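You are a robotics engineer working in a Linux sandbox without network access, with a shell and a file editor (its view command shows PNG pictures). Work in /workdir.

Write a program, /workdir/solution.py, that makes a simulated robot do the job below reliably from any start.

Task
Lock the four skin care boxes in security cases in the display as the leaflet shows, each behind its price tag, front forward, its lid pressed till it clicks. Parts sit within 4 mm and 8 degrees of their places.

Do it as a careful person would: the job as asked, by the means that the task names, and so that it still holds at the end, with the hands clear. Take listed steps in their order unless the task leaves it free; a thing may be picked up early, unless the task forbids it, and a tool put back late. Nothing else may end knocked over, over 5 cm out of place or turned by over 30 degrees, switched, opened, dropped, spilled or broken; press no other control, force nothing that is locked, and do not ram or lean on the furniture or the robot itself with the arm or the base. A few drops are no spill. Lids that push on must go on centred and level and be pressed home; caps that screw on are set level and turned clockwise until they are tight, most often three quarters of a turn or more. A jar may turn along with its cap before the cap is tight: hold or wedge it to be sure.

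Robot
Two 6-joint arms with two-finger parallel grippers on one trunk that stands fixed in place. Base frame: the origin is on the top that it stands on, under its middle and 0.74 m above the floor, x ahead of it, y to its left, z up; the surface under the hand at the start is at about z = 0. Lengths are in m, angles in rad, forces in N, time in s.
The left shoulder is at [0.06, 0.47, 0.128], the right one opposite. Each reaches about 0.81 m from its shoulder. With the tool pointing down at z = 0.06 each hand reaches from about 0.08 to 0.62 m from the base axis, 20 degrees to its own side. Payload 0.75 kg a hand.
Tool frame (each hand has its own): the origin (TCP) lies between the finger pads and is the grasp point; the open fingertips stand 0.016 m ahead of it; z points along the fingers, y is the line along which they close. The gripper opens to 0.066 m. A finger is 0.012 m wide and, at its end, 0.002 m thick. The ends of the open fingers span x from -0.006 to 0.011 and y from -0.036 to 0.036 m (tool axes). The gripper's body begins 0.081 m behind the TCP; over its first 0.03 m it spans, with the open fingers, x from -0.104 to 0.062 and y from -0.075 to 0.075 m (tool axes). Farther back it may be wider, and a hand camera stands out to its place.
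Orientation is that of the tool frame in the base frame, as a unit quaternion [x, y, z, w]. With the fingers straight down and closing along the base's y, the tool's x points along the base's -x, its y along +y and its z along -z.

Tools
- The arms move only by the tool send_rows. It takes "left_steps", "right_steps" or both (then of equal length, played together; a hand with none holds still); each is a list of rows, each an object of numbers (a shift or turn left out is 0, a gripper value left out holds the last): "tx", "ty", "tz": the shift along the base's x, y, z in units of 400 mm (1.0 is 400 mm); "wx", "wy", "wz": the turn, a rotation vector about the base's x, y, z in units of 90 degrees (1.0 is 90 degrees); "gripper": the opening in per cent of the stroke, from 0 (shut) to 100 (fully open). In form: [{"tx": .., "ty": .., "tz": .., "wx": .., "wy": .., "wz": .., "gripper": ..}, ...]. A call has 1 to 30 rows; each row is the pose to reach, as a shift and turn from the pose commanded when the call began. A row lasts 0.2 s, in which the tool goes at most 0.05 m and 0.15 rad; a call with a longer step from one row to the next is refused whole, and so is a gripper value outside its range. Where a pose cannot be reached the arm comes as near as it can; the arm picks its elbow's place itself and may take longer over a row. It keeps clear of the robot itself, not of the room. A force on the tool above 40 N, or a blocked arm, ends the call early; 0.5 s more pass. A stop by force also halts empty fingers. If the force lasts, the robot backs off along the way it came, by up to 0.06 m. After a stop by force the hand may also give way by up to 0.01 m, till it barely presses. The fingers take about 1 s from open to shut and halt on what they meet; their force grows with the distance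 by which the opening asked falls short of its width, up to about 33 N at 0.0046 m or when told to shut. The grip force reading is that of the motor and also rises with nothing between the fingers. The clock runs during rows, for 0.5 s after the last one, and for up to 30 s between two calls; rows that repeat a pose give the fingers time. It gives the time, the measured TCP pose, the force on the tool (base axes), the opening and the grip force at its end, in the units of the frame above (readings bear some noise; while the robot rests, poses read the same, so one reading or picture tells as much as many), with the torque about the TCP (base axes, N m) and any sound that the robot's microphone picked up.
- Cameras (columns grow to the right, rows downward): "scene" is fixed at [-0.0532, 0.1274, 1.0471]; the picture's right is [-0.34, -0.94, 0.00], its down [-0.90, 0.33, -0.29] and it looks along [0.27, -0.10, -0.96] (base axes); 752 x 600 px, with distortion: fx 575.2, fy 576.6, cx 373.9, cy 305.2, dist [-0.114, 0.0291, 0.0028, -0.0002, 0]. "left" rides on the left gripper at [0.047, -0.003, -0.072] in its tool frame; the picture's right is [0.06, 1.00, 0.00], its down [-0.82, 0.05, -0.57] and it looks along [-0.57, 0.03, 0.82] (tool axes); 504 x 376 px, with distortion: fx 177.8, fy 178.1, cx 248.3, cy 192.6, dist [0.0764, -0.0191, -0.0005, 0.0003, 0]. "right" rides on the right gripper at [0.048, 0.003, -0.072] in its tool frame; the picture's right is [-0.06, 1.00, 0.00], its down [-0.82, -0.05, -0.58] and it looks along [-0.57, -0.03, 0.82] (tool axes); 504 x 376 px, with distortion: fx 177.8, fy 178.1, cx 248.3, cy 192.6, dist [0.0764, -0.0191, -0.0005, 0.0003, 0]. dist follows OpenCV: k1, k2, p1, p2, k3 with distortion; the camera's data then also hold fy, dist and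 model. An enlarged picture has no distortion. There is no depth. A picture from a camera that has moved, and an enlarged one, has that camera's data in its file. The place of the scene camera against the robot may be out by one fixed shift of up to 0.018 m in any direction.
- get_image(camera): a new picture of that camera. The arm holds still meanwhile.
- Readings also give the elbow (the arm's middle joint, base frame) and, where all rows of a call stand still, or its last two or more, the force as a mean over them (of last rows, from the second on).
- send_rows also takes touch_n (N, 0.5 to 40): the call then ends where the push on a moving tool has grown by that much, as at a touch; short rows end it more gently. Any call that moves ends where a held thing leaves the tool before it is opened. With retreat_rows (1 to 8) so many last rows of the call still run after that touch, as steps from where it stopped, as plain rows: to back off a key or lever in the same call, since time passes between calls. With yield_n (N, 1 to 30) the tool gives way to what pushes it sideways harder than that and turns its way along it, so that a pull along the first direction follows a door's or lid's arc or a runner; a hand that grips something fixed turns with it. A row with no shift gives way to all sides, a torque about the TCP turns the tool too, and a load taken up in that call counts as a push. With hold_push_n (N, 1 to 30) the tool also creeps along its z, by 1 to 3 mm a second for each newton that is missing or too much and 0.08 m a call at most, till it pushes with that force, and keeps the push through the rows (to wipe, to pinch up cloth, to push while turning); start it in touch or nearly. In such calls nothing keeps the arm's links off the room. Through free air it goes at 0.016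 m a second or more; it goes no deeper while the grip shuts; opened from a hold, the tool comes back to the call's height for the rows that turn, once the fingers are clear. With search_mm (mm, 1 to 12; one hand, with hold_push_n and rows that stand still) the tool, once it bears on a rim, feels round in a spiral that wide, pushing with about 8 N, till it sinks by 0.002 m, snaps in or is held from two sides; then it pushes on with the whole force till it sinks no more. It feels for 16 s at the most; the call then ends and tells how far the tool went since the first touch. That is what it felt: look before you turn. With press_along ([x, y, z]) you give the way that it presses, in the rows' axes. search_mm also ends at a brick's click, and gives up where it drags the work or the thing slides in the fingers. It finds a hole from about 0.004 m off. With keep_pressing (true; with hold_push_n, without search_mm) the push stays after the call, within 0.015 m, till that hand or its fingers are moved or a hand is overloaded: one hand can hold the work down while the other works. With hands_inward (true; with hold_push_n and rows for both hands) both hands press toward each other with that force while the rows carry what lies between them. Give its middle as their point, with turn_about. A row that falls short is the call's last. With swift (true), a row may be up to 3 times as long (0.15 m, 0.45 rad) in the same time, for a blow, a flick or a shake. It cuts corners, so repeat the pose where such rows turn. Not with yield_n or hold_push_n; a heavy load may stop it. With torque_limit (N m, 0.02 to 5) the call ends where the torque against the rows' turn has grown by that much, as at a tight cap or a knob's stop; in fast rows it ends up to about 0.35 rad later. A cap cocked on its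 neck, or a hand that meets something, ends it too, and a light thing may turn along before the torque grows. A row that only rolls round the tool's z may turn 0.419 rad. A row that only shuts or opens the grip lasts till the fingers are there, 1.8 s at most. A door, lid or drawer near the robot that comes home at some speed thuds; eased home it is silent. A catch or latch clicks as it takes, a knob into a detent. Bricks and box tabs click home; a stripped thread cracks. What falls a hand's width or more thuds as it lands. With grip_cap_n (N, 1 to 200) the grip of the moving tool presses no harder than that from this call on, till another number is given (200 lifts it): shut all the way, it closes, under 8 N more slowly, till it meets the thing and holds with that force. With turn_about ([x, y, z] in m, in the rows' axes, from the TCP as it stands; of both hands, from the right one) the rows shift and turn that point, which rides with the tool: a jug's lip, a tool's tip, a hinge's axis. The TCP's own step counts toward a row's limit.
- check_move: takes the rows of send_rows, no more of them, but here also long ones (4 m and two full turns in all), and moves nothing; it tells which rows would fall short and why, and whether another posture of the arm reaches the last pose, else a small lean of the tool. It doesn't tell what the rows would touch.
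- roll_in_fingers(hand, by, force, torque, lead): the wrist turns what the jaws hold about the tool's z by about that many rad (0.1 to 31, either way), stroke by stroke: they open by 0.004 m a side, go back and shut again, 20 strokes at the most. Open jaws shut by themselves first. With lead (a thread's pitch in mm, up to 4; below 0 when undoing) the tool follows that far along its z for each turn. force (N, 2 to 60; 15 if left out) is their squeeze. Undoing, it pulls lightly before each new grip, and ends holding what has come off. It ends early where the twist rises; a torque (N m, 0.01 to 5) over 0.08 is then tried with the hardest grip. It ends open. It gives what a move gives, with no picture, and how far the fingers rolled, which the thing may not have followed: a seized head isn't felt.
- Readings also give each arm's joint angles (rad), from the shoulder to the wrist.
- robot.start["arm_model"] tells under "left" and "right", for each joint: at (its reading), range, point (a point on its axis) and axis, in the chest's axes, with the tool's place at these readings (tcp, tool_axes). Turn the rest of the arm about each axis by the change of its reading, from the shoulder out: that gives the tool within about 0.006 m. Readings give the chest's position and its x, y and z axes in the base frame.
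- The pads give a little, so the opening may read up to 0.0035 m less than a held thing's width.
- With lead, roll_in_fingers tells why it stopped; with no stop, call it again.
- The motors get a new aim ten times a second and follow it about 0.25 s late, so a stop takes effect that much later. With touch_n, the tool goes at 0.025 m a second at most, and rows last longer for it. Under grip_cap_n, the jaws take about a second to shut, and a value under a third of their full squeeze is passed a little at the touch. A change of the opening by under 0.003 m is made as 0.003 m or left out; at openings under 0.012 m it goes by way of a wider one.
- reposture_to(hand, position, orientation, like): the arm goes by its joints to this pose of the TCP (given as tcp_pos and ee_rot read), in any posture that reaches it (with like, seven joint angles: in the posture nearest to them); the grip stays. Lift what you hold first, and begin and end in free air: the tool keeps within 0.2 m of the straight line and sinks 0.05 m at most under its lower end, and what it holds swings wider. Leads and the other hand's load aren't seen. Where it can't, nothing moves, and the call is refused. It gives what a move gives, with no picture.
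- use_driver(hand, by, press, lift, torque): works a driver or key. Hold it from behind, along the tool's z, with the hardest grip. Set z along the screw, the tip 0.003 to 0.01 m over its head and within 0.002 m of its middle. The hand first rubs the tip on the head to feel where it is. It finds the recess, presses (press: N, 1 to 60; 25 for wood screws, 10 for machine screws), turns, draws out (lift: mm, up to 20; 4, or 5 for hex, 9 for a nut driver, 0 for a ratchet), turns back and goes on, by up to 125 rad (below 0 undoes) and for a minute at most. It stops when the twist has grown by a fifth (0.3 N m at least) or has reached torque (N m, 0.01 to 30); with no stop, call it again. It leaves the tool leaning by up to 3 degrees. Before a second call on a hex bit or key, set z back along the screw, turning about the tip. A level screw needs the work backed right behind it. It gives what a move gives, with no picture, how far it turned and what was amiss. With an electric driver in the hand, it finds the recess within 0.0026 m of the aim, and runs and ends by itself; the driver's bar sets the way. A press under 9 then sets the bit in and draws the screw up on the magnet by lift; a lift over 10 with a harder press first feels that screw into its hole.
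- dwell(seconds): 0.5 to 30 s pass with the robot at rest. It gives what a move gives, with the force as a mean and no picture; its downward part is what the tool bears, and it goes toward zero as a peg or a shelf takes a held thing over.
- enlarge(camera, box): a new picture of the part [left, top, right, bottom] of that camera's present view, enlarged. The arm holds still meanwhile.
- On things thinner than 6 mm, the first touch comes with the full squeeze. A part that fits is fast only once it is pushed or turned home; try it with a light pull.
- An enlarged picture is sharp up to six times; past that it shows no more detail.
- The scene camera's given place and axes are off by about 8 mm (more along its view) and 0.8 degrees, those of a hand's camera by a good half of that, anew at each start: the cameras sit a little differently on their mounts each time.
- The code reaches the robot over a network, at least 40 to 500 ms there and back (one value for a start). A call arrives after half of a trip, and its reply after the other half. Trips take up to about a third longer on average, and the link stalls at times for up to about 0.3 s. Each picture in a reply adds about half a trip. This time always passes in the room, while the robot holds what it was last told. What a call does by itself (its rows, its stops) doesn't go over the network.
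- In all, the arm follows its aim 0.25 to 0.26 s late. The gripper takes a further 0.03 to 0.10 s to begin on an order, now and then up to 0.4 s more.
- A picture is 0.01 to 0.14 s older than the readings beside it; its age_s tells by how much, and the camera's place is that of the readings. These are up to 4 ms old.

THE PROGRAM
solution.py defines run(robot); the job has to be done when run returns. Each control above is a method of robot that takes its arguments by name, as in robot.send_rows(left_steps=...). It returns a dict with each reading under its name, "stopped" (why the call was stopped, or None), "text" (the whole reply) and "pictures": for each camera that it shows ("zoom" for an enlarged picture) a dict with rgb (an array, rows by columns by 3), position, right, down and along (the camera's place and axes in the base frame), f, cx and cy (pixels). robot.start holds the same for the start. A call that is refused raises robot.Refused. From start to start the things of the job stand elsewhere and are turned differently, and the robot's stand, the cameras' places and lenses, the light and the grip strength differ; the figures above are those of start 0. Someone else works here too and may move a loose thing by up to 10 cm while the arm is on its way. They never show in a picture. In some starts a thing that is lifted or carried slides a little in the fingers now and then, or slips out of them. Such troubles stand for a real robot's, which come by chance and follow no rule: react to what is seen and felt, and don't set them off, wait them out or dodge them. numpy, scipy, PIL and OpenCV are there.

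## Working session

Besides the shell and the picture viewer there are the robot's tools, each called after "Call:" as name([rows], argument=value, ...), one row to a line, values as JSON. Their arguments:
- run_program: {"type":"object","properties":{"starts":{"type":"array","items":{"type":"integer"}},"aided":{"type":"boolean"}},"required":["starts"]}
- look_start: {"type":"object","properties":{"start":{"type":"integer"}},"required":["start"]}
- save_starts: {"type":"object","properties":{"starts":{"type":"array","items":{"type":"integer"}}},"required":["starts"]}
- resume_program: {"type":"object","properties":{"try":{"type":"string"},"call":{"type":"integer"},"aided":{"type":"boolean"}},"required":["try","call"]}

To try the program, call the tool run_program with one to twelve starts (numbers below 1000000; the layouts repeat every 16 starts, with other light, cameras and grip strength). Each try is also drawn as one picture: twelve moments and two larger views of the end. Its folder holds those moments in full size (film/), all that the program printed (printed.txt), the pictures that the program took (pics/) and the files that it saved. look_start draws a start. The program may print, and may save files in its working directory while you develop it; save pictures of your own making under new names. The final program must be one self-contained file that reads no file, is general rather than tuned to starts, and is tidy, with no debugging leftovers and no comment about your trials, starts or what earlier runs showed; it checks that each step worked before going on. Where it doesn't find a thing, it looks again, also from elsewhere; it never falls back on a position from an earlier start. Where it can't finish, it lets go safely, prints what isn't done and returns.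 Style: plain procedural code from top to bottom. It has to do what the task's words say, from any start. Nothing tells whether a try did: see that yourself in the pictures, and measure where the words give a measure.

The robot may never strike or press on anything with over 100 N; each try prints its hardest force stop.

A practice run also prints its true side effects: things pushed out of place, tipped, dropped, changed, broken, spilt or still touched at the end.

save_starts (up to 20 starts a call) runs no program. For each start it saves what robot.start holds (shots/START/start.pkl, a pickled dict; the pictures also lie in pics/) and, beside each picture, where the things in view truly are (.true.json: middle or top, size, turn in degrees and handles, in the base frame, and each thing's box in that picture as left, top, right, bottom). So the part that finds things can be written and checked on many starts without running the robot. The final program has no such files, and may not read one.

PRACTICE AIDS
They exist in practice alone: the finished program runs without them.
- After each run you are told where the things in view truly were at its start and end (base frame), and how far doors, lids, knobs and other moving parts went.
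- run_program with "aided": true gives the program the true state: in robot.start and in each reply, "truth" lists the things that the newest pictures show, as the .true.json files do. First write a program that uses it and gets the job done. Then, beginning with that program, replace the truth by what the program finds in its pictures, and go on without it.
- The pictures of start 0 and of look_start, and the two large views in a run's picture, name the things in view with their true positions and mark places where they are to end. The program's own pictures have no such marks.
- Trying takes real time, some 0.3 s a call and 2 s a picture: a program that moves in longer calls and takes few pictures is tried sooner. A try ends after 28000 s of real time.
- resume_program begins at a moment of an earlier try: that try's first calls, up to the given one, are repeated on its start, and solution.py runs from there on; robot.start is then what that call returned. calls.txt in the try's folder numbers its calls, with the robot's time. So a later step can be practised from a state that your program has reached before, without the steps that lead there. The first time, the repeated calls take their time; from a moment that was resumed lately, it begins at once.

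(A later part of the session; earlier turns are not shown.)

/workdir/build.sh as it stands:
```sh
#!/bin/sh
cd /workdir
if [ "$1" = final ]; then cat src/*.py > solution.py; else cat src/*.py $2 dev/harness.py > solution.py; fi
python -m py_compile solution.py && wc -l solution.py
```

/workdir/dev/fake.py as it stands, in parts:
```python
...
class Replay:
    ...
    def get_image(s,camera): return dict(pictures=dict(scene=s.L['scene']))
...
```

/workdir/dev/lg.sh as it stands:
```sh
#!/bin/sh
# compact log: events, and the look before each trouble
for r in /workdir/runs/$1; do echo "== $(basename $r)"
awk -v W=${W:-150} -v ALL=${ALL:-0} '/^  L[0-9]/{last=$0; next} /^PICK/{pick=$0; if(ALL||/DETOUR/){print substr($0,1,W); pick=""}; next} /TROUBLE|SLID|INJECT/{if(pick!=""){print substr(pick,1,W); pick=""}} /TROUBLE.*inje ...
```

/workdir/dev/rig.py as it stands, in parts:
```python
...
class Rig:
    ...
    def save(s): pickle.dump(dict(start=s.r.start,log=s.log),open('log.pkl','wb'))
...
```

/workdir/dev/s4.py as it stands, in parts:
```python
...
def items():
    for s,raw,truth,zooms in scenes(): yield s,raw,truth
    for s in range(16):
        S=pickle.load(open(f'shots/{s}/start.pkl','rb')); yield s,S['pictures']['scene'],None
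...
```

Call:
run_program(starts=[100,101,102,103,104,105,106,107,108,109,110,111])

```text
start 100: the program ran to its end; ended at 598 s after 370 calls; force stops 0; side effects: none; picture: runs/021_start100/film.png
truly, at the start (base frame, m): tall security case middle [0.468, 0.249, 0.043], turned -58.0 degrees; serum box middle [0.181, -0.131, 0.049], turned -88.0 degrees; wide security case middle [0.373, 0.218, 0.025], turned -86.0 degrees; night cream box middle [0.336, -0.33, 0.031], turned -67.0 degrees; wide security case middle [0.378, -0.079, 0.025], turned 6.0 degrees; day cream box middle [0.369, 0.09, 0.031], turned -98.0 degrees; tall security case middle [0.328, -0.228, 0.043], turned -97.0 degrees; sun fluid box middle [0.314, 0.474, 0.049], turned -92.0 degrees; tall lock lid middle [0.228, 0.274, 0.017], turned -48.0 degrees; wide lock lid middle [0.14, 0.287, 0.017], turned -67.0 degrees; wide lock lid middle [0.138, -0.249, 0.017], turned -55.0 degrees; tall lock lid middle [0.248, -0.335, 0.017], turned 44.0 degrees; security case leaflet middle [0.606, -0.025, 0.133], turned -72.0 degrees
truly, at the end (base frame, m): tall security case middle [0.266, 0.128, 0.051], turned 180.0 degrees; serum box middle [0.266, 0.128, 0.061], turned -90.0 degrees; wide security case middle [0.265, 0.055, 0.033], turned 90.0 degrees; night cream box middle [0.265, 0.056, 0.043], turned -91.0 degrees; wide security case middle [0.264, -0.035, 0.033], turned -90.0 degrees; day cream box middle [0.265, -0.035, 0.043], turned -90.0 degrees; tall security case middle [0.265, -0.107, 0.051], turned -90.0 degrees; sun fluid box middle [0.265, -0.107, 0.061], turned -90.0 degrees; tall lock lid middle [0.266, 0.128, 0.103], turned -90.0 degrees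; wide lock lid middle [0.265, 0.055, 0.067], turned 89.0 degrees; wide lock lid middle [0.264, -0.035, 0.067], turned 90.0 degrees; tall lock lid middle [0.265, -0.107, 0.103], turned 0.0 degrees; shelf divider middle [0.335, -0.85, 0.037], turned -90.0 degrees; shelf divider middle [0.335, -0.892, 0.037], turned -90.0 degrees; shelf divider middle [0.335, -0.934, 0.037], turned -90.0 degrees; shelf ticket middle [0.26, -1.022, 0.03], turned -90.0 degrees
All four boxes are locked in their cases.

start 101: the program ran to its end; ended at 413 s after 539 calls; force stops 0; side effects: none; picture: runs/021_start101/film.png
truly, at the start (base frame, m): tall security case middle [0.341, 0.385, 0.043], turned -76.0 degrees; serum box middle [0.166, -0.11, 0.049], turned -131.0 degrees; wide security case middle [0.427, 0.28, 0.025], turned -72.0 degrees; night cream box middle [0.441, -0.205, 0.031], turned -96.0 degrees; wide security case middle [0.374, -0.042, 0.025], turned -109.0 degrees; day cream box middle [0.36, 0.188, 0.031], turned 77.0 degrees; tall security case middle [0.432, -0.132, 0.043], turned -75.0 degrees; sun fluid box middle [0.323, 0.481, 0.049], turned -177.0 degrees; tall lock lid middle [0.168, 0.217, 0.017], turned -83.0 degrees; wide lock lid middle [0.219, 0.422, 0.017], turned 176.0 degrees; wide lock lid middle [0.156, -0.243, 0.017], turned -49.0 degrees; tall lock lid middle [0.224, -0.365, 0.017], turned -82.0 degrees; security case leaflet middle [0.58, 0.136, 0.133], turned -92.0 degrees
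truly, at the end (base frame, m): tall security case middle [0.264, 0.177, 0.051], turned -90.0 degrees; serum box middle [0.265, 0.176, 0.061], turned -90.0 degrees; wide security case middle [0.266, 0.103, 0.033], turned 90.0 degrees; night cream box middle [0.265, 0.103, 0.043], turned -90.0 degrees; wide security case middle [0.265, 0.016, 0.033], turned -90.0 degrees; day cream box middle [0.265, 0.017, 0.043], turned -90.0 degrees; tall security case middle [0.266, -0.057, 0.051], turned -90.0 degrees; sun fluid box middle [0.267, -0.058, 0.061], turned -89.0 degrees; tall lock lid middle [0.264, 0.177, 0.103], turned -1.0 degrees; wide lock lid middle [0.266, 0.103, 0.067], turned 90.0 degrees; wide lock lid middle [0.265, 0.016, 0.067], turned -89.0 degrees; tall lock lid middle [0.266, -0.057, 0.103], turned -179.0 degrees; shelf divider middle [0.335, -0.8, 0.037], turned -90.0 degrees; shelf divider middle [0.335, -0.842, 0.037], turned -90.0 degrees; shelf divider middle [0.335, -0.884, 0.037], turned -90.0 degrees; shelf ticket middle [0.26, -0.972, 0.03], turned -90.0 degrees
All four boxes are locked in their cases.

start 102: the program ran to its end; ended at 581 s after 476 calls; force stops 0; side effects: none; picture: runs/021_start102/film.png
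truly, at the start (base frame, m): tall security case middle [0.348, 0.325, 0.043], turned -100.0 degrees; serum box middle [0.146, -0.17, 0.049], turned -121.0 degrees; wide security case middle [0.432, 0.158, 0.025], turned -111.0 degrees; night cream box middle [0.437, -0.193, 0.031], turned -91.0 degrees; wide security case middle [0.392, 0.02, 0.025], turned -94.0 degrees; day cream box middle [0.353, 0.106, 0.031], turned -102.0 degrees; tall security case middle [0.346, -0.19, 0.043], turned -92.0 degrees; sun fluid box middle [0.243, 0.448, 0.049], turned -14.0 degrees; tall lock lid middle [0.345, 0.188, 0.017], turned -53.0 degrees; wide lock lid middle [0.271, 0.344, 0.017], turned -89.0 degrees; wide lock lid middle [0.235, -0.29, 0.017], turned -115.0 degrees; tall lock lid middle [0.239, -0.408, 0.017], turned -72.0 degrees; security case leaflet middle [0.613, 0.01, 0.133], turned -90.0 degrees
truly, at the end (base frame, m): tall security case middle [0.265, 0.127, 0.051], turned -91.0 degrees; serum box middle [0.264, 0.126, 0.061], turned -91.0 degrees; wide security case middle [0.265, -0.035, 0.033], turned -90.0 degrees; night cream box middle [0.267, 0.052, 0.043], turned -90.0 degrees; wide security case middle [0.266, 0.053, 0.033], turned 90.0 degrees; day cream box middle [0.265, -0.034, 0.043], turned -90.0 degrees; tall security case middle [0.264, -0.108, 0.051], turned 180.0 degrees; sun fluid box middle [0.265, -0.107, 0.061], turned -90.0 degrees; tall lock lid middle [0.265, 0.127, 0.103], turned 179.0 degrees; wide lock lid middle [0.266, 0.053, 0.067], turned 90.0 degrees; wide lock lid middle [0.265, -0.035, 0.067], turned 90.0 degrees; tall lock lid middle [0.264, -0.108, 0.103], turned -90.0 degrees; shelf divider middle [0.335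, -0.85, 0.037], turned -90.0 degrees; shelf divider middle [0.335, -0.892, 0.037], turned -90.0 degrees; shelf divider middle [0.335, -0.934, 0.037], turned -90.0 degrees; shelf ticket middle [0.26, -1.022, 0.03], turned -90.0 degrees
All four boxes are locked in their cases.

start 103: the program ran to its end; ended at 506 s after 324 calls; force stops 0; side effects: none; picture: runs/021_start103/film.png
truly, at the start (base frame, m): tall security case middle [0.359, 0.42, 0.043], turned -54.0 degrees; serum box middle [0.171, -0.152, 0.049], turned 128.0 degrees; wide security case middle [0.346, 0.31, 0.025], turned -94.0 degrees; night cream box middle [0.327, -0.279, 0.031], turned -97.0 degrees; wide security case middle [0.361, -0.072, 0.025], turned -119.0 degrees; day cream box middle [0.384, 0.14, 0.031], turned -91.0 degrees; tall security case middle [0.377, -0.178, 0.043], turned -94.0 degrees; sun fluid box middle [0.329, 0.489, 0.049], turned -89.0 degrees; tall lock lid middle [0.125, 0.249, 0.017], turned -94.0 degrees; wide lock lid middle [0.267, 0.389, 0.017], turned -87.0 degrees; wide lock lid middle [0.165, -0.28, 0.017], turned -86.0 degrees; tall lock lid middle [0.42, -0.346, 0.017], turned -81.0 degrees; security case leaflet middle [0.589, 0.034, 0.133], turned -109.0 degrees
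truly, at the end (base frame, m): tall security case middle [0.266, 0.177, 0.051], turned 0.0 degrees; serum box middle [0.267, 0.176, 0.061], turned -90.0 degrees; wide security case middle [0.264, 0.017, 0.033], turned -90.0 degrees; night cream box middle [0.264, 0.103, 0.043], turned -90.0 degrees; wide security case middle [0.265, 0.104, 0.033], turned 90.0 degrees; day cream box middle [0.264, 0.017, 0.043], turned -90.0 degrees; tall security case middle [0.265, -0.056, 0.051], turned 90.0 degrees; sun fluid box middle [0.264, -0.055, 0.061], turned -89.0 degrees; tall lock lid middle [0.266, 0.177, 0.103], turned 90.0 degrees; wide lock lid middle [0.265, 0.104, 0.067], turned -90.0 degrees; wide lock lid middle [0.264, 0.017, 0.067], turned -90.0 degrees; tall lock lid middle [0.265, -0.056, 0.103], turned 91.0 degrees; shelf divider middle [0.335, -0.8, 0.037], turned -90.0 degrees; shelf divider middle [0.335, -0.842, 0.037], turned -90.0 degrees; shelf divider middle [0.335, -0.884, 0.037], turned -90.0 degrees; shelf ticket middle [0.26, -0.972, 0.03], turned -90.0 degrees
All four boxes are locked in their cases.

start 104: the program ran to its end; ended at 493 s after 395 calls; force stops 0; side effects: none; picture: runs/021_start104/film.png
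truly, at the start (base frame, m): tall security case middle [0.334, 0.414, 0.043], turned -83.0 degrees; serum box middle [0.292, -0.213, 0.049], turned -82.0 degrees; wide security case middle [0.345, 0.315, 0.025], turned -106.0 degrees; night cream box middle [0.415, -0.283, 0.031], turned -86.0 degrees; wide security case middle [0.379, -0.039, 0.025], turned 44.0 degrees; day cream box middle [0.348, 0.09, 0.031], turned -91.0 degrees; tall security case middle [0.417, -0.196, 0.043], turned 154.0 degrees; sun fluid box middle [0.397, 0.464, 0.049], turned 128.0 degrees; tall lock lid middle [0.266, 0.315, 0.017], turned -91.0 degrees; wide lock lid middle [0.144, 0.294, 0.017], turned 66.0 degrees; wide lock lid middle [0.123, -0.157, 0.017], turned -84.0 degrees; tall lock lid middle [0.327, -0.279, 0.017], turned -100.0 degrees; security case leaflet middle [0.594, 0.172, 0.133], turned -71.0 degrees
truly, at the end (base frame, m): tall security case middle [0.265, 0.177, 0.051], turned -180.0 degrees; serum box middle [0.265, 0.176, 0.061], turned -90.0 degrees; wide security case middle [0.265, 0.104, 0.033], turned -90.0 degrees; night cream box middle [0.265, 0.103, 0.043], turned -90.0 degrees; wide security case middle [0.265, 0.015, 0.033], turned -90.0 degrees; tall security case middle [0.266, -0.056, 0.051], turned 0.0 degrees; sun fluid box middle [0.265, -0.056, 0.061], turned -90.0 degrees; tall lock lid middle [0.265, 0.177, 0.103], turned 0.0 degrees; wide lock lid middle [0.265, 0.104, 0.067], turned 90.0 degrees; wide lock lid middle [0.265, 0.015, 0.067], turned 90.0 degrees; tall lock lid middle [0.266, -0.056, 0.103], turned -90.0 degrees; shelf divider middle [0.335, -0.8, 0.037], turned -90.0 degrees; shelf divider middle [0.335, -0.842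, 0.037], turned -90.0 degrees; shelf divider middle [0.335, -0.884, 0.037], turned -90.0 degrees; shelf ticket middle [0.26, -0.972, 0.03], turned -90.0 degrees; shelf ticket middle [0.31, -0.972, 0.03], turned -90.0 degrees
All four boxes are locked in their cases.

start 105: the program ran to its end; ended at 556 s after 440 calls; force stops 0; side effects: none; picture: runs/021_start105/film.png
truly, at the start (base frame, m): tall security case middle [0.323, 0.335, 0.043], turned -83.0 degrees; serum box middle [0.22, -0.285, 0.049], turned -78.0 degrees; wide security case middle [0.39, 0.202, 0.025], turned 12.0 degrees; night cream box middle [0.366, -0.352, 0.031], turned -109.0 degrees; wide security case middle [0.388, -0.135, 0.025], turned 45.0 degrees; day cream box middle [0.396, 0.013, 0.031], turned -119.0 degrees; tall security case middle [0.355, -0.261, 0.043], turned -123.0 degrees; sun fluid box middle [0.481, 0.351, 0.049], turned -19.0 degrees; tall lock lid middle [0.361, 0.114, 0.017], turned -98.0 degrees; wide lock lid middle [0.138, 0.3, 0.017], turned -67.0 degrees; wide lock lid middle [0.144, -0.268, 0.017], turned -76.0 degrees; tall lock lid middle [0.233, -0.4, 0.017], turned -34.0 degrees; security case leaflet middle [0.579, -0.033, 0.133], turned -79.0 degrees
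truly, at the end (base frame, m): tall security case middle [0.265, 0.077, 0.051], turned -90.0 degrees; serum box middle [0.264, 0.076, 0.061], turned -90.0 degrees; wide security case middle [0.264, 0.003, 0.033], turned 90.0 degrees; night cream box middle [0.265, 0.003, 0.043], turned -90.0 degrees; wide security case middle [0.265, -0.083, 0.033], turned 90.0 degrees; day cream box middle [0.266, -0.083, 0.043], turned -90.0 degrees; tall security case middle [0.266, -0.158, 0.051], turned 180.0 degrees; sun fluid box middle [0.266, -0.158, 0.061], turned -90.0 degrees; tall lock lid middle [0.265, 0.077, 0.103], turned -180.0 degrees; wide lock lid middle [0.265, -0.083, 0.067], turned -90.0 degrees; wide lock lid middle [0.264, 0.003, 0.067], turned -90.0 degrees; tall lock lid middle [0.266, -0.158, 0.103], turned 180.0 degrees; shelf divider middle [0.335, -0.9, 0.037], turned -90.0 degrees; shelf divider middle [0.335, -0.942, 0.037], turned -90.0 degrees; shelf divider middle [0.335, -0.984, 0.037], turned -90.0 degrees
All four boxes are locked in their cases.

start 106: the program ran to its end; ended at 671 s after 623 calls; force stops 0; side effects: none; picture: runs/021_start106/film.png
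truly, at the start (base frame, m): tall security case middle [0.301, 0.38, 0.043], turned -60.0 degrees; serum box middle [0.094, -0.137, 0.049], turned -152.0 degrees; wide security case middle [0.33, 0.212, 0.025], turned -1.0 degrees; night cream box middle [0.351, -0.337, 0.031], turned 85.0 degrees; wide security case middle [0.319, -0.086, 0.025], turned -61.0 degrees; day cream box middle [0.311, 0.094, 0.031], turned 128.0 degrees; tall security case middle [0.272, -0.235, 0.043], turned -100.0 degrees; sun fluid box middle [0.369, 0.318, 0.049], turned -123.0 degrees; tall lock lid middle [0.225, 0.25, 0.017], turned -89.0 degrees; wide lock lid middle [0.222, 0.382, 0.017], turned -76.0 degrees; wide lock lid middle [0.12, -0.276, 0.017], turned -112.0 degrees; tall lock lid middle [0.252, -0.305, 0.017], turned -4.0 degrees; security case leaflet middle [0.504, 0.017, 0.133], turned -94.0 degrees
truly, at the end (base frame, m): tall security case middle [0.214, 0.128, 0.051], turned -91.0 degrees; serum box middle [0.215, 0.128, 0.061], turned -91.0 degrees; wide security case middle [0.215, -0.034, 0.033], turned 90.0 degrees; night cream box middle [0.213, 0.053, 0.043], turned -91.0 degrees; wide security case middle [0.214, 0.054, 0.033], turned -91.0 degrees; day cream box middle [0.216, -0.034, 0.043], turned -90.0 degrees; tall security case middle [0.215, -0.107, 0.051], turned -90.0 degrees; sun fluid box middle [0.214, -0.106, 0.061], turned -91.0 degrees; tall lock lid middle [0.214, 0.128, 0.103], turned 179.0 degrees; wide lock lid middle [0.214, 0.054, 0.067], turned 89.0 degrees; wide lock lid middle [0.215, -0.034, 0.067], turned -90.0 degrees; tall lock lid middle [0.215, -0.107, 0.103], turned 180.0 degrees; shelf divider middle [0.285,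 -0.85, 0.037], turned -90.0 degrees; shelf divider middle [0.285, -0.892, 0.037], turned -90.0 degrees; shelf divider middle [0.285, -0.934, 0.037], turned -90.0 degrees; shelf ticket middle [0.21, -1.022, 0.03], turned -90.0 degrees
All four boxes are locked in their cases.

start 107: the program ran to its end; ended at 1355 s after 1078 calls; force stops 1, the hardest at 52 N; side effects: none; picture: runs/021_start107/film.png
truly, at the start (base frame, m): tall security case middle [0.317, 0.291, 0.043], turned -87.0 degrees; serum box middle [0.094, -0.238, 0.049], turned -74.0 degrees; wide security case middle [0.32, 0.211, 0.025], turned 22.0 degrees; night cream box middle [0.272, -0.31, 0.031], turned -90.0 degrees; wide security case middle [0.307, -0.113, 0.025], turned -99.0 degrees; day cream box middle [0.321, 0.074, 0.031], turned 39.0 degrees; tall security case middle [0.329, -0.199, 0.043], turned -68.0 degrees; sun fluid box middle [0.324, 0.414, 0.049], turned -87.0 degrees; tall lock lid middle [0.064, 0.16, 0.017], turned 98.0 degrees; wide lock lid middle [0.24, 0.402, 0.017], turned -105.0 degrees; wide lock lid middle [0.191, -0.278, 0.017], turned -53.0 degrees; tall lock lid middle [0.302, -0.417, 0.017], turned -144.0 degrees; security case leaflet middle [0.52, -0.06, 0.133], turned -91.0 degrees
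truly, at the end (base frame, m): tall security case middle [0.232, -0.323, 0.021], turned 95.0 degrees; serum box middle [0.23, -0.302, 0.02], turned 93.0 degrees; wide security case middle [0.215, 0.055, 0.033], turned -91.0 degrees; night cream box middle [0.215, 0.054, 0.043], turned -90.0 degrees; wide security case middle [0.216, -0.033, 0.033], turned -90.0 degrees; day cream box middle [0.216, -0.032, 0.043], turned -90.0 degrees; tall security case middle [0.215, -0.107, 0.051], turned 90.0 degrees; sun fluid box middle [0.216, -0.108, 0.061], turned -90.0 degrees; tall lock lid middle [0.061, 0.158, 0.017], turned 90.0 degrees; wide lock lid middle [0.215, 0.055, 0.067], turned 89.0 degrees; wide lock lid middle [0.216, -0.033, 0.067], turned -90.0 degrees; tall lock lid middle [0.215, -0.107, 0.103], turned 180.0 degrees; shelf divider middle [0.285, -0.85, 0.037], turned -90.0 degrees; shelf divider middle [0.285, -0.892, 0.037], turned -90.0 degrees; shelf divider middle [0.285, -0.934, 0.037], turned -90.0 degrees; shelf ticket middle [0.21, -1.022, 0.03], turned -90.0 degrees
Not done: the tall case is not in its place behind the serum tag.
Not done: the serum is not in its place behind the serum tag.
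Not done: the tall lid is not in its place behind the serum tag.

start 108: the program ran to its end; ended at 585 s after 491 calls; force stops 0; side effects: none; picture: runs/021_start108/film.png
truly, at the start (base frame, m): tall security case middle [0.286, 0.268, 0.043], turned -79.0 degrees; serum box middle [0.112, -0.152, 0.049], turned -68.0 degrees; wide security case middle [0.315, 0.18, 0.025], turned -78.0 degrees; night cream box middle [0.355, -0.401, 0.031], turned -79.0 degrees; wide security case middle [0.355, -0.04, 0.025], turned -99.0 degrees; day cream box middle [0.38, 0.063, 0.031], turned 149.0 degrees; tall security case middle [0.405, -0.183, 0.043], turned -130.0 degrees; sun fluid box middle [0.254, 0.421, 0.049], turned -102.0 degrees; tall lock lid middle [0.072, 0.139, 0.017], turned 43.0 degrees; wide lock lid middle [0.125, 0.328, 0.017], turned -79.0 degrees; wide lock lid middle [0.185, -0.268, 0.017], turned -120.0 degrees; tall lock lid middle [0.234, -0.438, 0.017], turned 76.0 degrees; security case leaflet middle [0.585, -0.049, 0.133], turned -86.0 degrees
truly, at the end (base frame, m): tall security case middle [0.214, 0.077, 0.051], turned -90.0 degrees; serum box middle [0.213, 0.077, 0.061], turned -90.0 degrees; wide security case middle [0.215, -0.084, 0.033], turned 90.0 degrees; night cream box middle [0.213, 0.003, 0.043], turned -89.0 degrees; wide security case middle [0.214, 0.003, 0.033], turned -90.0 degrees; day cream box middle [0.215, -0.084, 0.043], turned -90.0 degrees; tall security case middle [0.215, -0.157, 0.051], turned 0.0 degrees; sun fluid box middle [0.215, -0.158, 0.061], turned -88.0 degrees; tall lock lid middle [0.214, 0.077, 0.103], turned -90.0 degrees; wide lock lid middle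 [0.215, -0.084, 0.067], turned 90.0 degrees; wide lock lid middle [0.214, 0.003, 0.067], turned -90.0 degrees; tall lock lid middle [0.215, -0.157, 0.103], turned -180.0 degrees; shelf divider middle [0.285, -0.9, 0.037], turned -90.0 degrees; shelf divider middle [0.285, -0.942, 0.037], turned -90.0 degrees; shelf divider middle [0.285, -0.984, 0.037], turned -90.0 degrees
All four boxes are locked in their cases.

start 109: the program ran to its end; ended at 537 s after 385 calls; force stops 0; side effects: none; picture: runs/021_start109/film.png
truly, at the start (base frame, m): tall security case middle [0.358, 0.318, 0.043], turned -88.0 degrees; serum box middle [0.128, -0.228, 0.049], turned -105.0 degrees; wide security case middle [0.366, 0.175, 0.025], turned 38.0 degrees; night cream box middle [0.426, -0.361, 0.031], turned -71.0 degrees; wide security case middle [0.387, -0.088, 0.025], turned -17.0 degrees; day cream box middle [0.376, 0.036, 0.031], turned -115.0 degrees; tall security case middle [0.385, -0.287, 0.043], turned -81.0 degrees; sun fluid box middle [0.436, 0.293, 0.049], turned -54.0 degrees; tall lock lid middle [0.148, 0.161, 0.017], turned -71.0 degrees; wide lock lid middle [0.193, 0.311, 0.017], turned -83.0 degrees; wide lock lid middle [0.248, -0.396, 0.017], turned -119.0 degrees; tall lock lid middle [0.339, -0.438, 0.017], turned -129.0 degrees; security case leaflet middle [0.586, -0.101, 0.133], turned -86.0 degrees
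truly, at the end (base frame, m): tall security case middle [0.264, 0.078, 0.051], turned 179.0 degrees; serum box middle [0.265, 0.079, 0.061], turned -91.0 degrees; wide security case middle [0.264, 0.005, 0.033], turned -90.0 degrees; night cream box middle [0.263, 0.005, 0.043], turned -90.0 degrees; wide security case middle [0.264, -0.084, 0.033], turned 90.0 degrees; day cream box middle [0.263, -0.085, 0.043], turned -90.0 degrees; tall security case middle [0.265, -0.158, 0.051], turned -90.0 degrees; sun fluid box middle [0.264, -0.157, 0.061], turned -90.0 degrees; tall lock lid middle [0.264, 0.078, 0.103], turned 179.0 degrees; wide lock lid middle [0.264, 0.005, 0.067], turned -90.0 degrees; wide lock lid middle [0.264, -0.084, 0.067], turned 90.0 degrees; tall lock lid middle [0.265, -0.158, 0.103], turned 180.0 degrees; shelf divider middle [0.335, -0.9, 0.037], turned -90.0 degrees; shelf divider middle [0.335, -0.942, 0.037], turned -90.0 degrees; shelf divider middle [0.335, -0.984, 0.037], turned -90.0 degrees
All four boxes are locked in their cases.

start 110: the program ran to its end; ended at 512 s after 543 calls; force stops 0; side effects: none; picture: runs/021_start110/film.png
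truly, at the start (base frame, m): tall security case middle [0.279, 0.293, 0.043], turned -75.0 degrees; serum box middle [0.043, -0.187, 0.049], turned -111.0 degrees; wide security case middle [0.285, 0.131, 0.025], turned 52.0 degrees; night cream box middle [0.23, -0.367, 0.031], turned -106.0 degrees; wide security case middle [0.324, -0.15, 0.025], turned -77.0 degrees; day cream box middle [0.304, 0.024, 0.031], turned -75.0 degrees; tall security case middle [0.256, -0.251, 0.043], turned -98.0 degrees; sun fluid box middle [0.369, 0.295, 0.049], turned 120.0 degrees; tall lock lid middle [0.197, 0.184, 0.017], turned -103.0 degrees; wide lock lid middle [0.096, 0.286, 0.017], turned -70.0 degrees; wide lock lid middle [0.052, -0.327, 0.017], turned -76.0 degrees; tall lock lid middle [0.285, -0.474, 0.017], turned -113.0 degrees; security case leaflet middle [0.518, -0.087, 0.133], turned -79.0 degrees
truly, at the end (base frame, m): tall security case middle [0.165, 0.077, 0.051], turned 179.0 degrees; serum box middle [0.166, 0.076, 0.061], turned -91.0 degrees; wide security case middle [0.165, 0.005, 0.033], turned -90.0 degrees; night cream box middle [0.165, 0.004, 0.043], turned -90.0 degrees; wide security case middle [0.164, -0.084, 0.033], turned -90.0 degrees; day cream box middle [0.165, -0.083, 0.043], turned -90.0 degrees; tall security case middle [0.165, -0.157, 0.051], turned 0.0 degrees; sun fluid box middle [0.165, -0.156, 0.061], turned -90.0 degrees; tall lock lid middle [0.165, 0.077, 0.103], turned 89.0 degrees; wide lock lid middle [0.165, 0.005, 0.067], turned -90.0 degrees; wide lock lid middle [0.164, -0.084, 0.067], turned -90.0 degrees; tall lock lid middle [0.165, -0.157, 0.103], turned 0.0 degrees; shelf divider middle [0.235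, -0.9, 0.037], turned -90.0 degrees; shelf divider middle [0.235, -0.942, 0.037], turned -90.0 degrees; shelf divider middle [0.235, -0.984, 0.037], turned -90.0 degrees
All four boxes are locked in their cases.

start 111: the program ran to its end; ended at 627 s after 469 calls; force stops 0; side effects: none; picture: runs/021_start111/film.png
truly, at the start (base frame, m): tall security case middle [0.467, 0.302, 0.043], turned -45.0 degrees; serum box middle [0.219, -0.17, 0.049], turned -69.0 degrees; wide security case middle [0.461, 0.217, 0.025], turned -100.0 degrees; night cream box middle [0.408, -0.298, 0.031], turned -90.0 degrees; wide security case middle [0.386, -0.065, 0.025], turned -93.0 degrees; day cream box middle [0.384, 0.15, 0.031], turned -111.0 degrees; tall security case middle [0.333, -0.2, 0.043], turned -112.0 degrees; sun fluid box middle [0.451, 0.467, 0.049], turned -52.0 degrees; tall lock lid middle [0.172, 0.27, 0.017], turned -89.0 degrees; wide lock lid middle [0.233, 0.428, 0.017], turned -160.0 degrees; wide lock lid middle [0.175, -0.319, 0.017], turned -57.0 degrees; tall lock lid middle [0.219, -0.415, 0.017], turned -101.0 degrees; security case leaflet middle [0.553, -0.063, 0.133], turned -88.0 degrees
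truly, at the end (base frame, m): tall security case middle [0.266, 0.177, 0.051], turned -90.0 degrees; serum box middle [0.266, 0.176, 0.061], turned -90.0 degrees; wide security case middle [0.266, 0.104, 0.033], turned 90.0 degrees; night cream box middle [0.265, 0.103, 0.043], turned -90.0 degrees; wide security case middle [0.265, 0.016, 0.033], turned -90.0 degrees; day cream box middle [0.264, 0.016, 0.043], turned -90.0 degrees; tall security case middle [0.264, -0.057, 0.051], turned -180.0 degrees; sun fluid box middle [0.264, -0.056, 0.061], turned -89.0 degrees; tall lock lid middle [0.266, 0.177, 0.103], turned 90.0 degrees; wide lock lid middle [0.266, 0.104, 0.067], turned 90.0 degrees; wide lock lid middle [0.265, 0.016, 0.067], turned 90.0 degrees; tall lock lid middle [0.264, -0.057, 0.103], turned -180.0 degrees; shelf divider middle [0.335, -0.8, 0.037], turned -90.0 degrees; shelf divider middle [0.335, -0.842, 0.037], turned -90.0 degrees; shelf divider middle [0.335, -0.884, 0.037], turned -90.0 degrees; shelf ticket middle [0.26, -0.972, 0.03], turned -90.0 degrees
All four boxes are locked in their cases.
```

View /workdir/runs/021_start107/film.png

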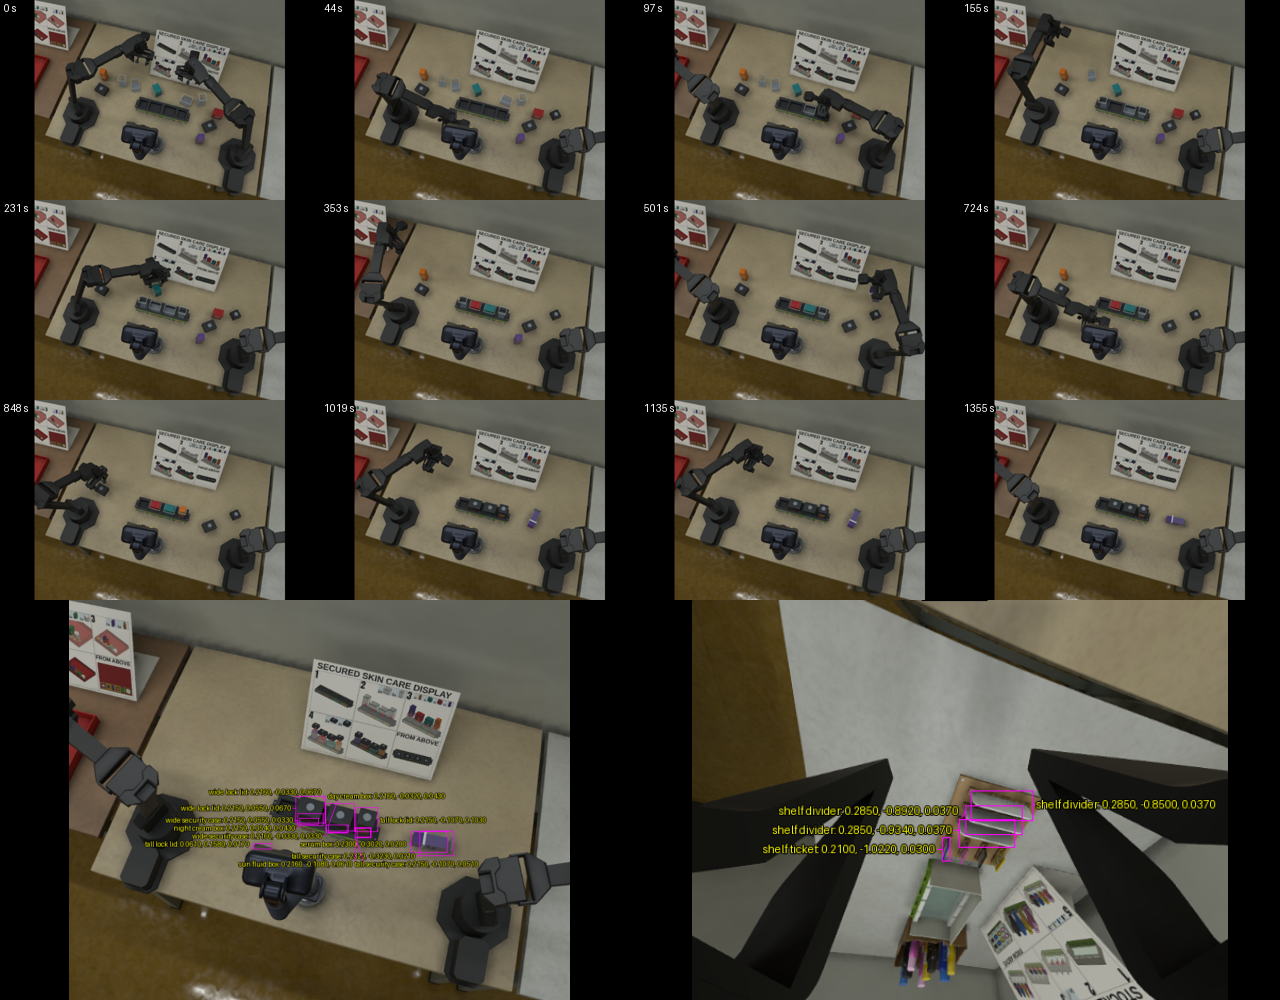

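```bash
cd /workdir; ls runs/021_start107 runs/021_start107/film; ls runs/021_start107/pics | wc -l; head -20 runs/021_start107/calls.txt | cut -c1-200; grep -v check_move runs/021_start107/calls.txt | grep -i -n "stop\|left the\|force" | cut -c1-250 | head -30
```

```text
runs/021_start107:
calls.txt
film
film.png
pics
printed.txt
solution.py

runs/021_start107/film:
00_0s.png
01_44s.png
02_97s.png
03_155s.png
04_231s.png
05_353s.png
06_501s.png
07_724s.png
08_848s.png
09_1019s.png
10_1135s.png
11_1355s.png
570
1 3.0 s reposture_to
2 6.3 s reposture_to
3 6.4 s get_image
4 9.6 s enlarge
5 9.8 s enlarge
6 10.1 s enlarge
7 10.3 s enlarge
8 10.6 s enlarge
9 10.8 s enlarge
10 11.1 s enlarge
11 12.3 s get_image
12 17.7 s send_rows
13 20.9 s send_rows
14 21.1 s get_image
15 22.9 s send_rows
16 23.1 s get_image
17 24.5 s check_move
18 24.6 s check_move
19 24.8 s check_move
20 25.0 s check_move
```

```bash
cd /workdir; cp solution.py /tmp/final_v5.py; echo "LIMIT=900" > dev/x_long.py; ./build.sh dev dev/x_long.py
```

```text
2153 solution.py
```

Call:
run_program(starts=[107], aided=true)

```text
start 107: the program ran to its end; ended at 501 s after 489 calls; force stops 0; side effects: none; picture: runs/022_start107/film.png
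truly, at the start (base frame, m): tall security case middle [0.317, 0.291, 0.043], turned -87.0 degrees; serum box middle [0.094, -0.238, 0.049], turned -74.0 degrees; wide security case middle [0.32, 0.211, 0.025], turned 22.0 degrees; night cream box middle [0.272, -0.31, 0.031], turned -90.0 degrees; wide security case middle [0.307, -0.113, 0.025], turned -99.0 degrees; day cream box middle [0.321, 0.074, 0.031], turned 39.0 degrees; tall security case middle [0.329, -0.199, 0.043], turned -68.0 degrees; sun fluid box middle [0.324, 0.414, 0.049], turned -87.0 degrees; tall lock lid middle [0.064, 0.16, 0.017], turned 98.0 degrees; wide lock lid middle [0.24, 0.402, 0.017], turned -105.0 degrees; wide lock lid middle [0.191, -0.278, 0.017], turned -53.0 degrees; tall lock lid middle [0.302, -0.417, 0.017], turned -144.0 degrees; security case leaflet middle [0.52, -0.06, 0.133], turned -91.0 degrees
truly, at the end (base frame, m): tall security case middle [0.214, 0.128, 0.051], turned -90.0 degrees; serum box middle [0.215, 0.128, 0.061], turned -91.0 degrees; wide security case middle [0.215, -0.034, 0.033], turned -90.0 degrees; night cream box middle [0.216, 0.054, 0.043], turned -90.0 degrees; wide security case middle [0.215, 0.055, 0.033], turned -90.0 degrees; day cream box middle [0.215, -0.034, 0.043], turned -90.0 degrees; tall security case middle [0.215, -0.108, 0.051], turned 1.0 degrees; sun fluid box middle [0.215, -0.108, 0.061], turned -91.0 degrees; tall lock lid middle [0.214, 0.128, 0.103], turned 90.0 degrees; wide lock lid middle [0.215, 0.055, 0.067], turned 90.0 degrees; wide lock lid middle [0.215, -0.034, 0.067], turned -90.0 degrees; tall lock lid middle [0.215, -0.108, 0.103], turned 1.0 degrees; shelf divider middle [0.285, -0.85,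 0.037], turned -90.0 degrees; shelf divider middle [0.285, -0.892, 0.037], turned -90.0 degrees; shelf divider middle [0.285, -0.934, 0.037], turned -90.0 degrees; shelf ticket middle [0.21, -1.022, 0.03], turned -90.0 degrees
All four boxes are locked in their cases.
1 troubles ['no clear way for the left arm']
```

```bash
cd /workdir; W=150 dev/lg.sh 022_start107; ls runs/021_start107/pics | head -6; cat runs/021_start107/pics/$(ls runs/021_start107/pics | grep json | sed -n 100p); grep -v check_move runs/021_start107/calls.txt | awk '$2>330 && $2<730 {printf "%s@%d%s ", $1,$2,substr($4,1,1)}'
```

```text
== 022_start107
FIRST d(215,11,13) s(95,-238,49) ['tall lid']
SURVEY #11 0.1s ['tall lid']
  FOUND tall lid [0.064 0.161 0.017] m1.00 z17 t0 err[0 1 0]/0 slot None
  planned in 4.8s
PICK #52 t=23 tall lid [0.064 0.161 0.017] left tilt -0 cost 2.0 DETOUR [0.06  0.16  0.017] read
PICK #63 t=48 wide case [ 0.308 -0.113  0.025] right tilt -0 cost 2.1 slot 1 
 L010 #69 t=66 r ok 0.1s  d:0.61/129 dc:1.00/48 sf:0.13/3 wl:1.00/8 tc:1.00/4 wc:0.94/100
  SLID 0.5s [ -0.1  -0.1   6.7 | 0.11  0.22  0.15]
PICK #407 t=368 tall lid [0.06  0.159 0.017] left tilt -0 cost 0.0 slot 0 read
 L078 #397 t=368 l ok 0.1s  d:0.97/98 s:0.55/14 sf:0.93/27 wl:0.69/82 wl:0.91/52 tl:0.94/21 tc:0.87/12
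  TROUBLE no clear way for the left arm
  FITS1 tall lid 12s m0.50 z20 t109a err[-100  -69    3]/0 | m0.48 z90 t115a err[-123  -44   73]/0 | m0.47 z15 t142a err[-104  -66   -2]/0
SURVEY #425 12.5s tl(60,159,17)!missed []
SURVEY #489 0.1s []
000_left.json
000_left.png
000_right.json
000_right.png
000_scene.json
000_scene.png
{"position": [0.4101, -0.1756, 0.2777], "right": [0.0919, 0.9949, 0.0436], "down": [0.8558, -0.1013, 0.5072], "along": [0.509, -0.0094, -0.8607], "f": 177.8, "cx": 248.3, "cy": 192.6, "fy": 178.1, "dist": [0.0764, -0.0191, -0.0005, 0.0003, 0], "model": "radial", "age_s": 0.114}234@332s 235@332g 236@338s 237@343s 238@346s 239@346g 242@352s 243@356s 244@361s 245@362s 246@363g 247@364s 248@365g 249@366s 250@371s 251@371g 252@373s 253@373g 254@374s 255@374g 256@377s 257@383s 258@384s 259@390s 260@392s 261@399s 262@401s 263@401g 264@401e 265@402e 266@402e 267@402e 268@403e 269@403e 270@403e 271@404e 272@404e 273@404e 274@418e 275@418e 276@418e 277@419e 278@419e 279@419e 280@419e 281@445e 282@445e 283@446e 284@446e 285@446e 286@466s 287@466g 288@472s 289@478s 290@481s 291@481g 292@484s 293@484g 294@486s 295@486g 296@492s 297@495s 298@500s 299@504s 300@504g 301@510s 302@513s 303@518s 304@522s 305@522g 306@528s 307@531s 308@536s 309@540s 310@540g 311@546s 312@549s 313@555s 314@557s 315@557g 316@563s 317@565s 318@569s 319@569g 320@574s 321@579s 322@581s 323@581g 324@587s 325@589s 326@594s 327@594g 328@600s 329@605s 330@605g 331@611s 332@614s 333@615g 370@629s 371@635s 372@636g 373@637s 374@638g 375@639s 376@641s 377@641g 378@643s 379@644s 380@646s 381@646g 418@658s 419@658g 420@660s 421@660g 422@662s 423@664s 424@664g 425@666s 426@667s 427@668s 428@669g 465@681s 466@681g 467@683s 468@683g 469@685s 470@687s 471@687g 472@689s 473@690s 474@691s 475@692g 512@704s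 513@704g 514@706s 515@706g 516@708s 517@710s 518@710g 519@712s 520@713s 521@714s 522@714g 559@726s 560@727g 561@728s 562@729g 
```

```bash
cd /workdir; R=runs/021_start107/pics; ls $R | grep png | awk -F_ '$1>=215 && $1<=345' | tr '\n' ' '; cat dev/cat.py
```

```text
217_right.png 219_right.png 223_right.png 225_right.png 227_right.png 231_right.png 238_right.png 240_right.png 251_scene.png 252_zoom.png 253_zoom.png 254_zoom.png 255_zoom.png 256_zoom.png 257_zoom.png 259_right.png 261_zoom.png 262_zoom.png 263_zoom.png 266_right.png 270_left.png 278_right.png 280_right.png 283_right.png 286_right.png 288_right.png 297_scene.png 298_zoom.png 299_zoom.png 300_zoom.png 301_zoom.png 302_zoom.png 303_zoom.png 304_zoom.png 305_zoom.png 306_zoom.png 307_zoom.png 308_zoom.png 309_zoom.png 310_zoom.png 311_zoom.png 312_zoom.png 313_zoom.png 314_zoom.png 315_zoom.png 317_zoom.png 318_zoom.png 319_zoom.png 320_zoom.png 322_right.png 327_left.png 329_left.png 331_left.png 337_right.png 342_left.png import sys, cv2, numpy as np
# cat.py out cols scale files...
out,cols,sc=sys.argv[1],int(sys.argv[2]),float(sys.argv[3])
ims=[cv2.imread(f) for f in sys.argv[4:]]
ims=[cv2.resize(i,None,fx=sc,fy=sc,interpolation=cv2.INTER_AREA if sc<1 else cv2.INTER_CUBIC) for i in ims]
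h=max(i.shape[0] for i in ims); w=max(i.shape[1] for i in ims)
rows=(len(ims)+cols-1)//cols
c=np.zeros((rows*h,cols*w,3),np.uint8)
for k,i in enumerate(ims):
    y,x=(k//cols)*h,(k%cols)*w
    c[y:y+i.shape[0],x:x+i.shape[1]]=i
    cv2.putText(c,sys.argv[4+k].split('/')[-1][:-4],(x+4,y+14),0,0.45,(0,255,255),1)
cv2.imwrite(out,c)
```

```bash
cd /workdir; R=runs/021_start107/pics; python dev/cat.py view/a.png 4 0.75 $(ls $R/*right.png $R/*left.png | sort | awk -F'[/_]' '$5>=190 && $5<=322')
```

```text
(no output)
```

View /workdir/view/a.png

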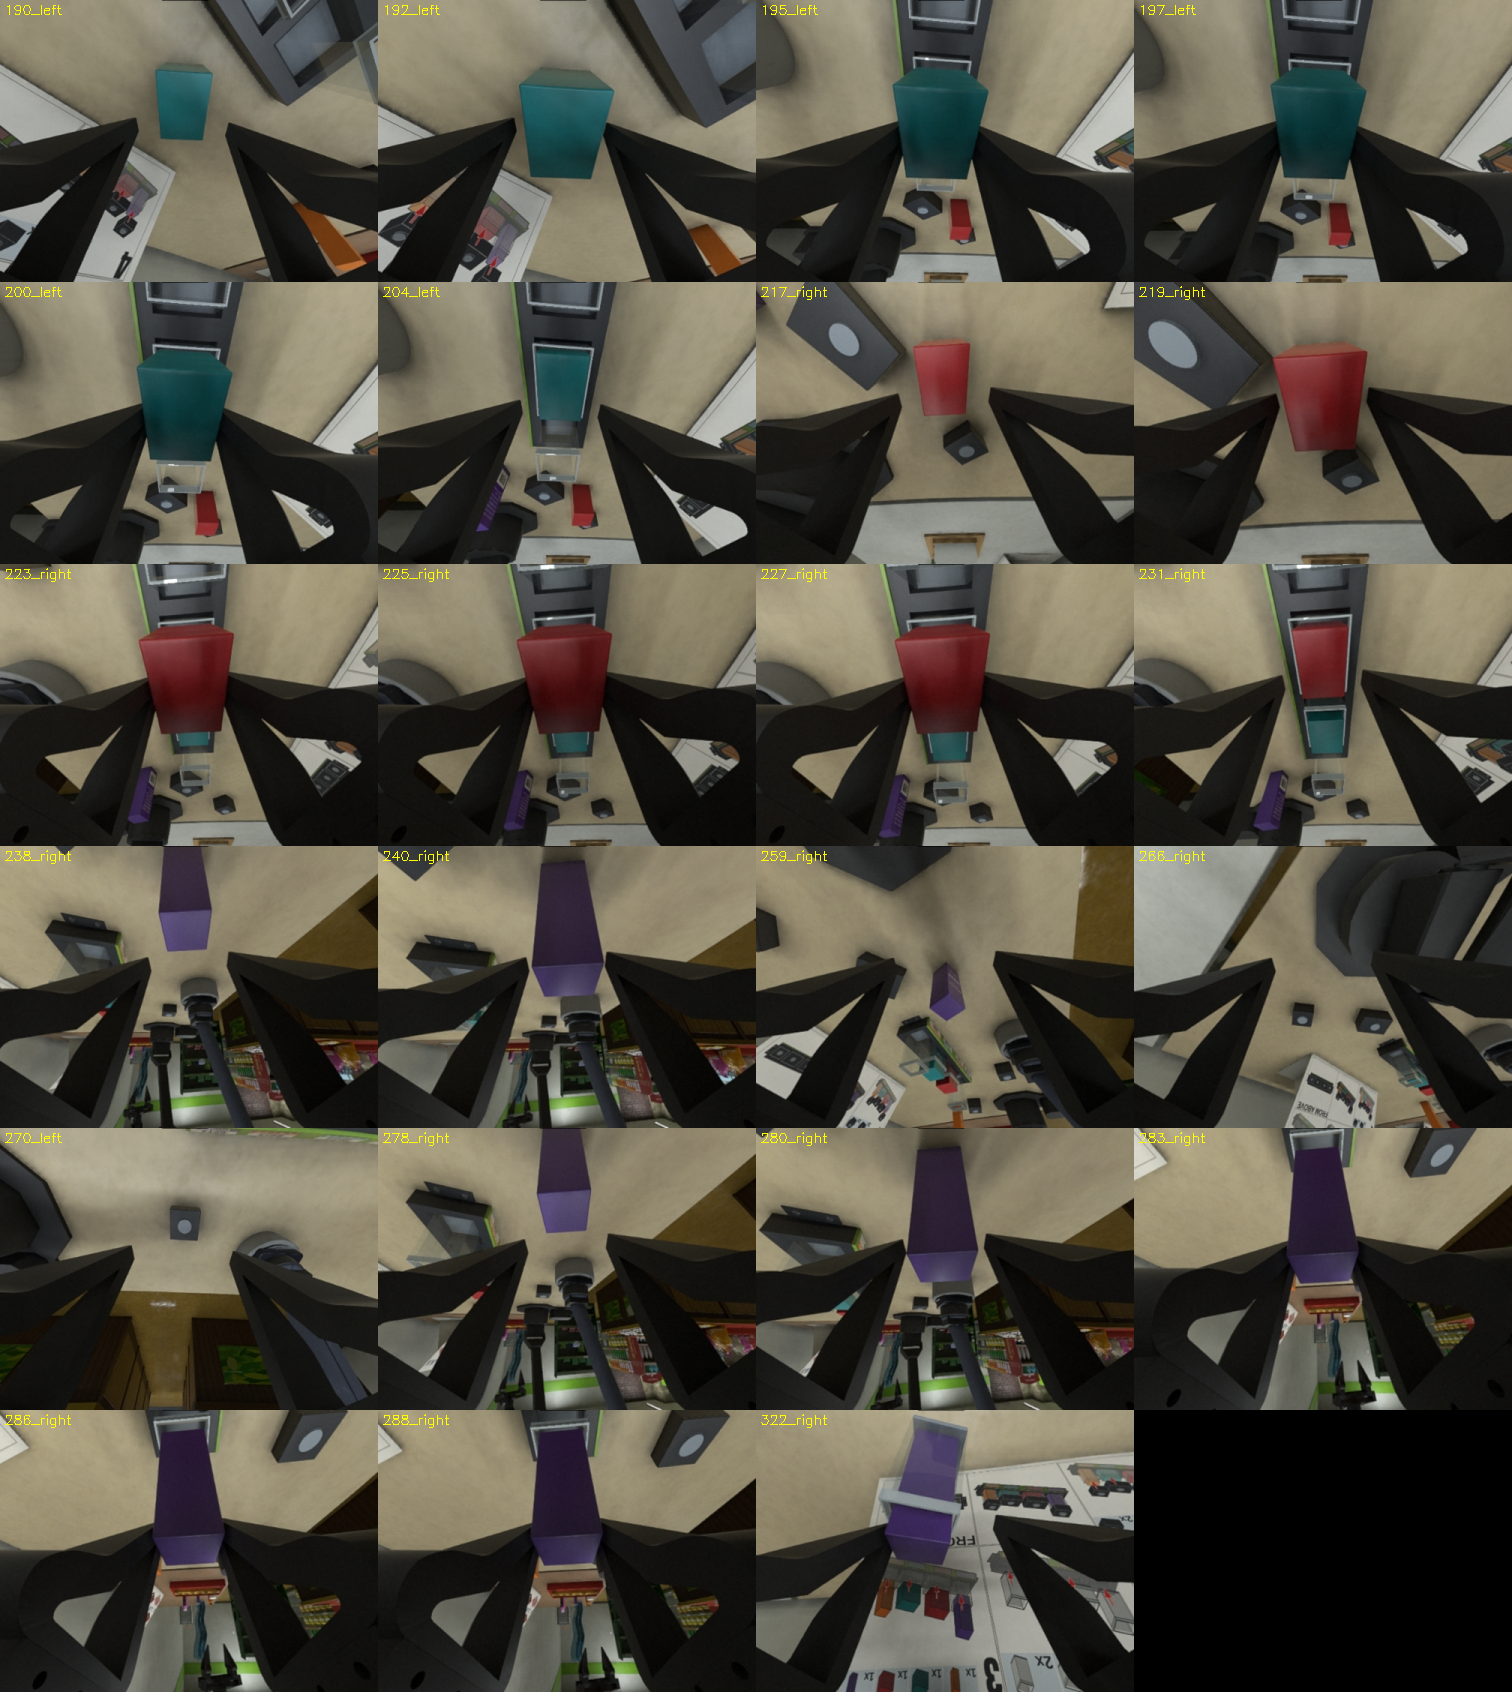

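```bash
cd /workdir; cat > solution.py <<'EOF'
from PIL import Image
def run(robot):
    s=robot.start
    print({k:v for k,v in s.items() if k.startswith('right') or k in('stopped','heard','clock')})
    r=robot.get_image(camera='right')
    print([ (t['name'],t['centre'],t.get('tilt')) for t in r.get('truth',[]) if 'serum' in t['name'] or 'tall sec' in t['name']])
    Image.fromarray(r['pictures']['right']['rgb']).save('r.png')
    r=robot.get_image(camera='scene')
    Image.fromarray(r['pictures']['scene']['rgb']).save('s.png')
EOF
```

```text
(no output)
```

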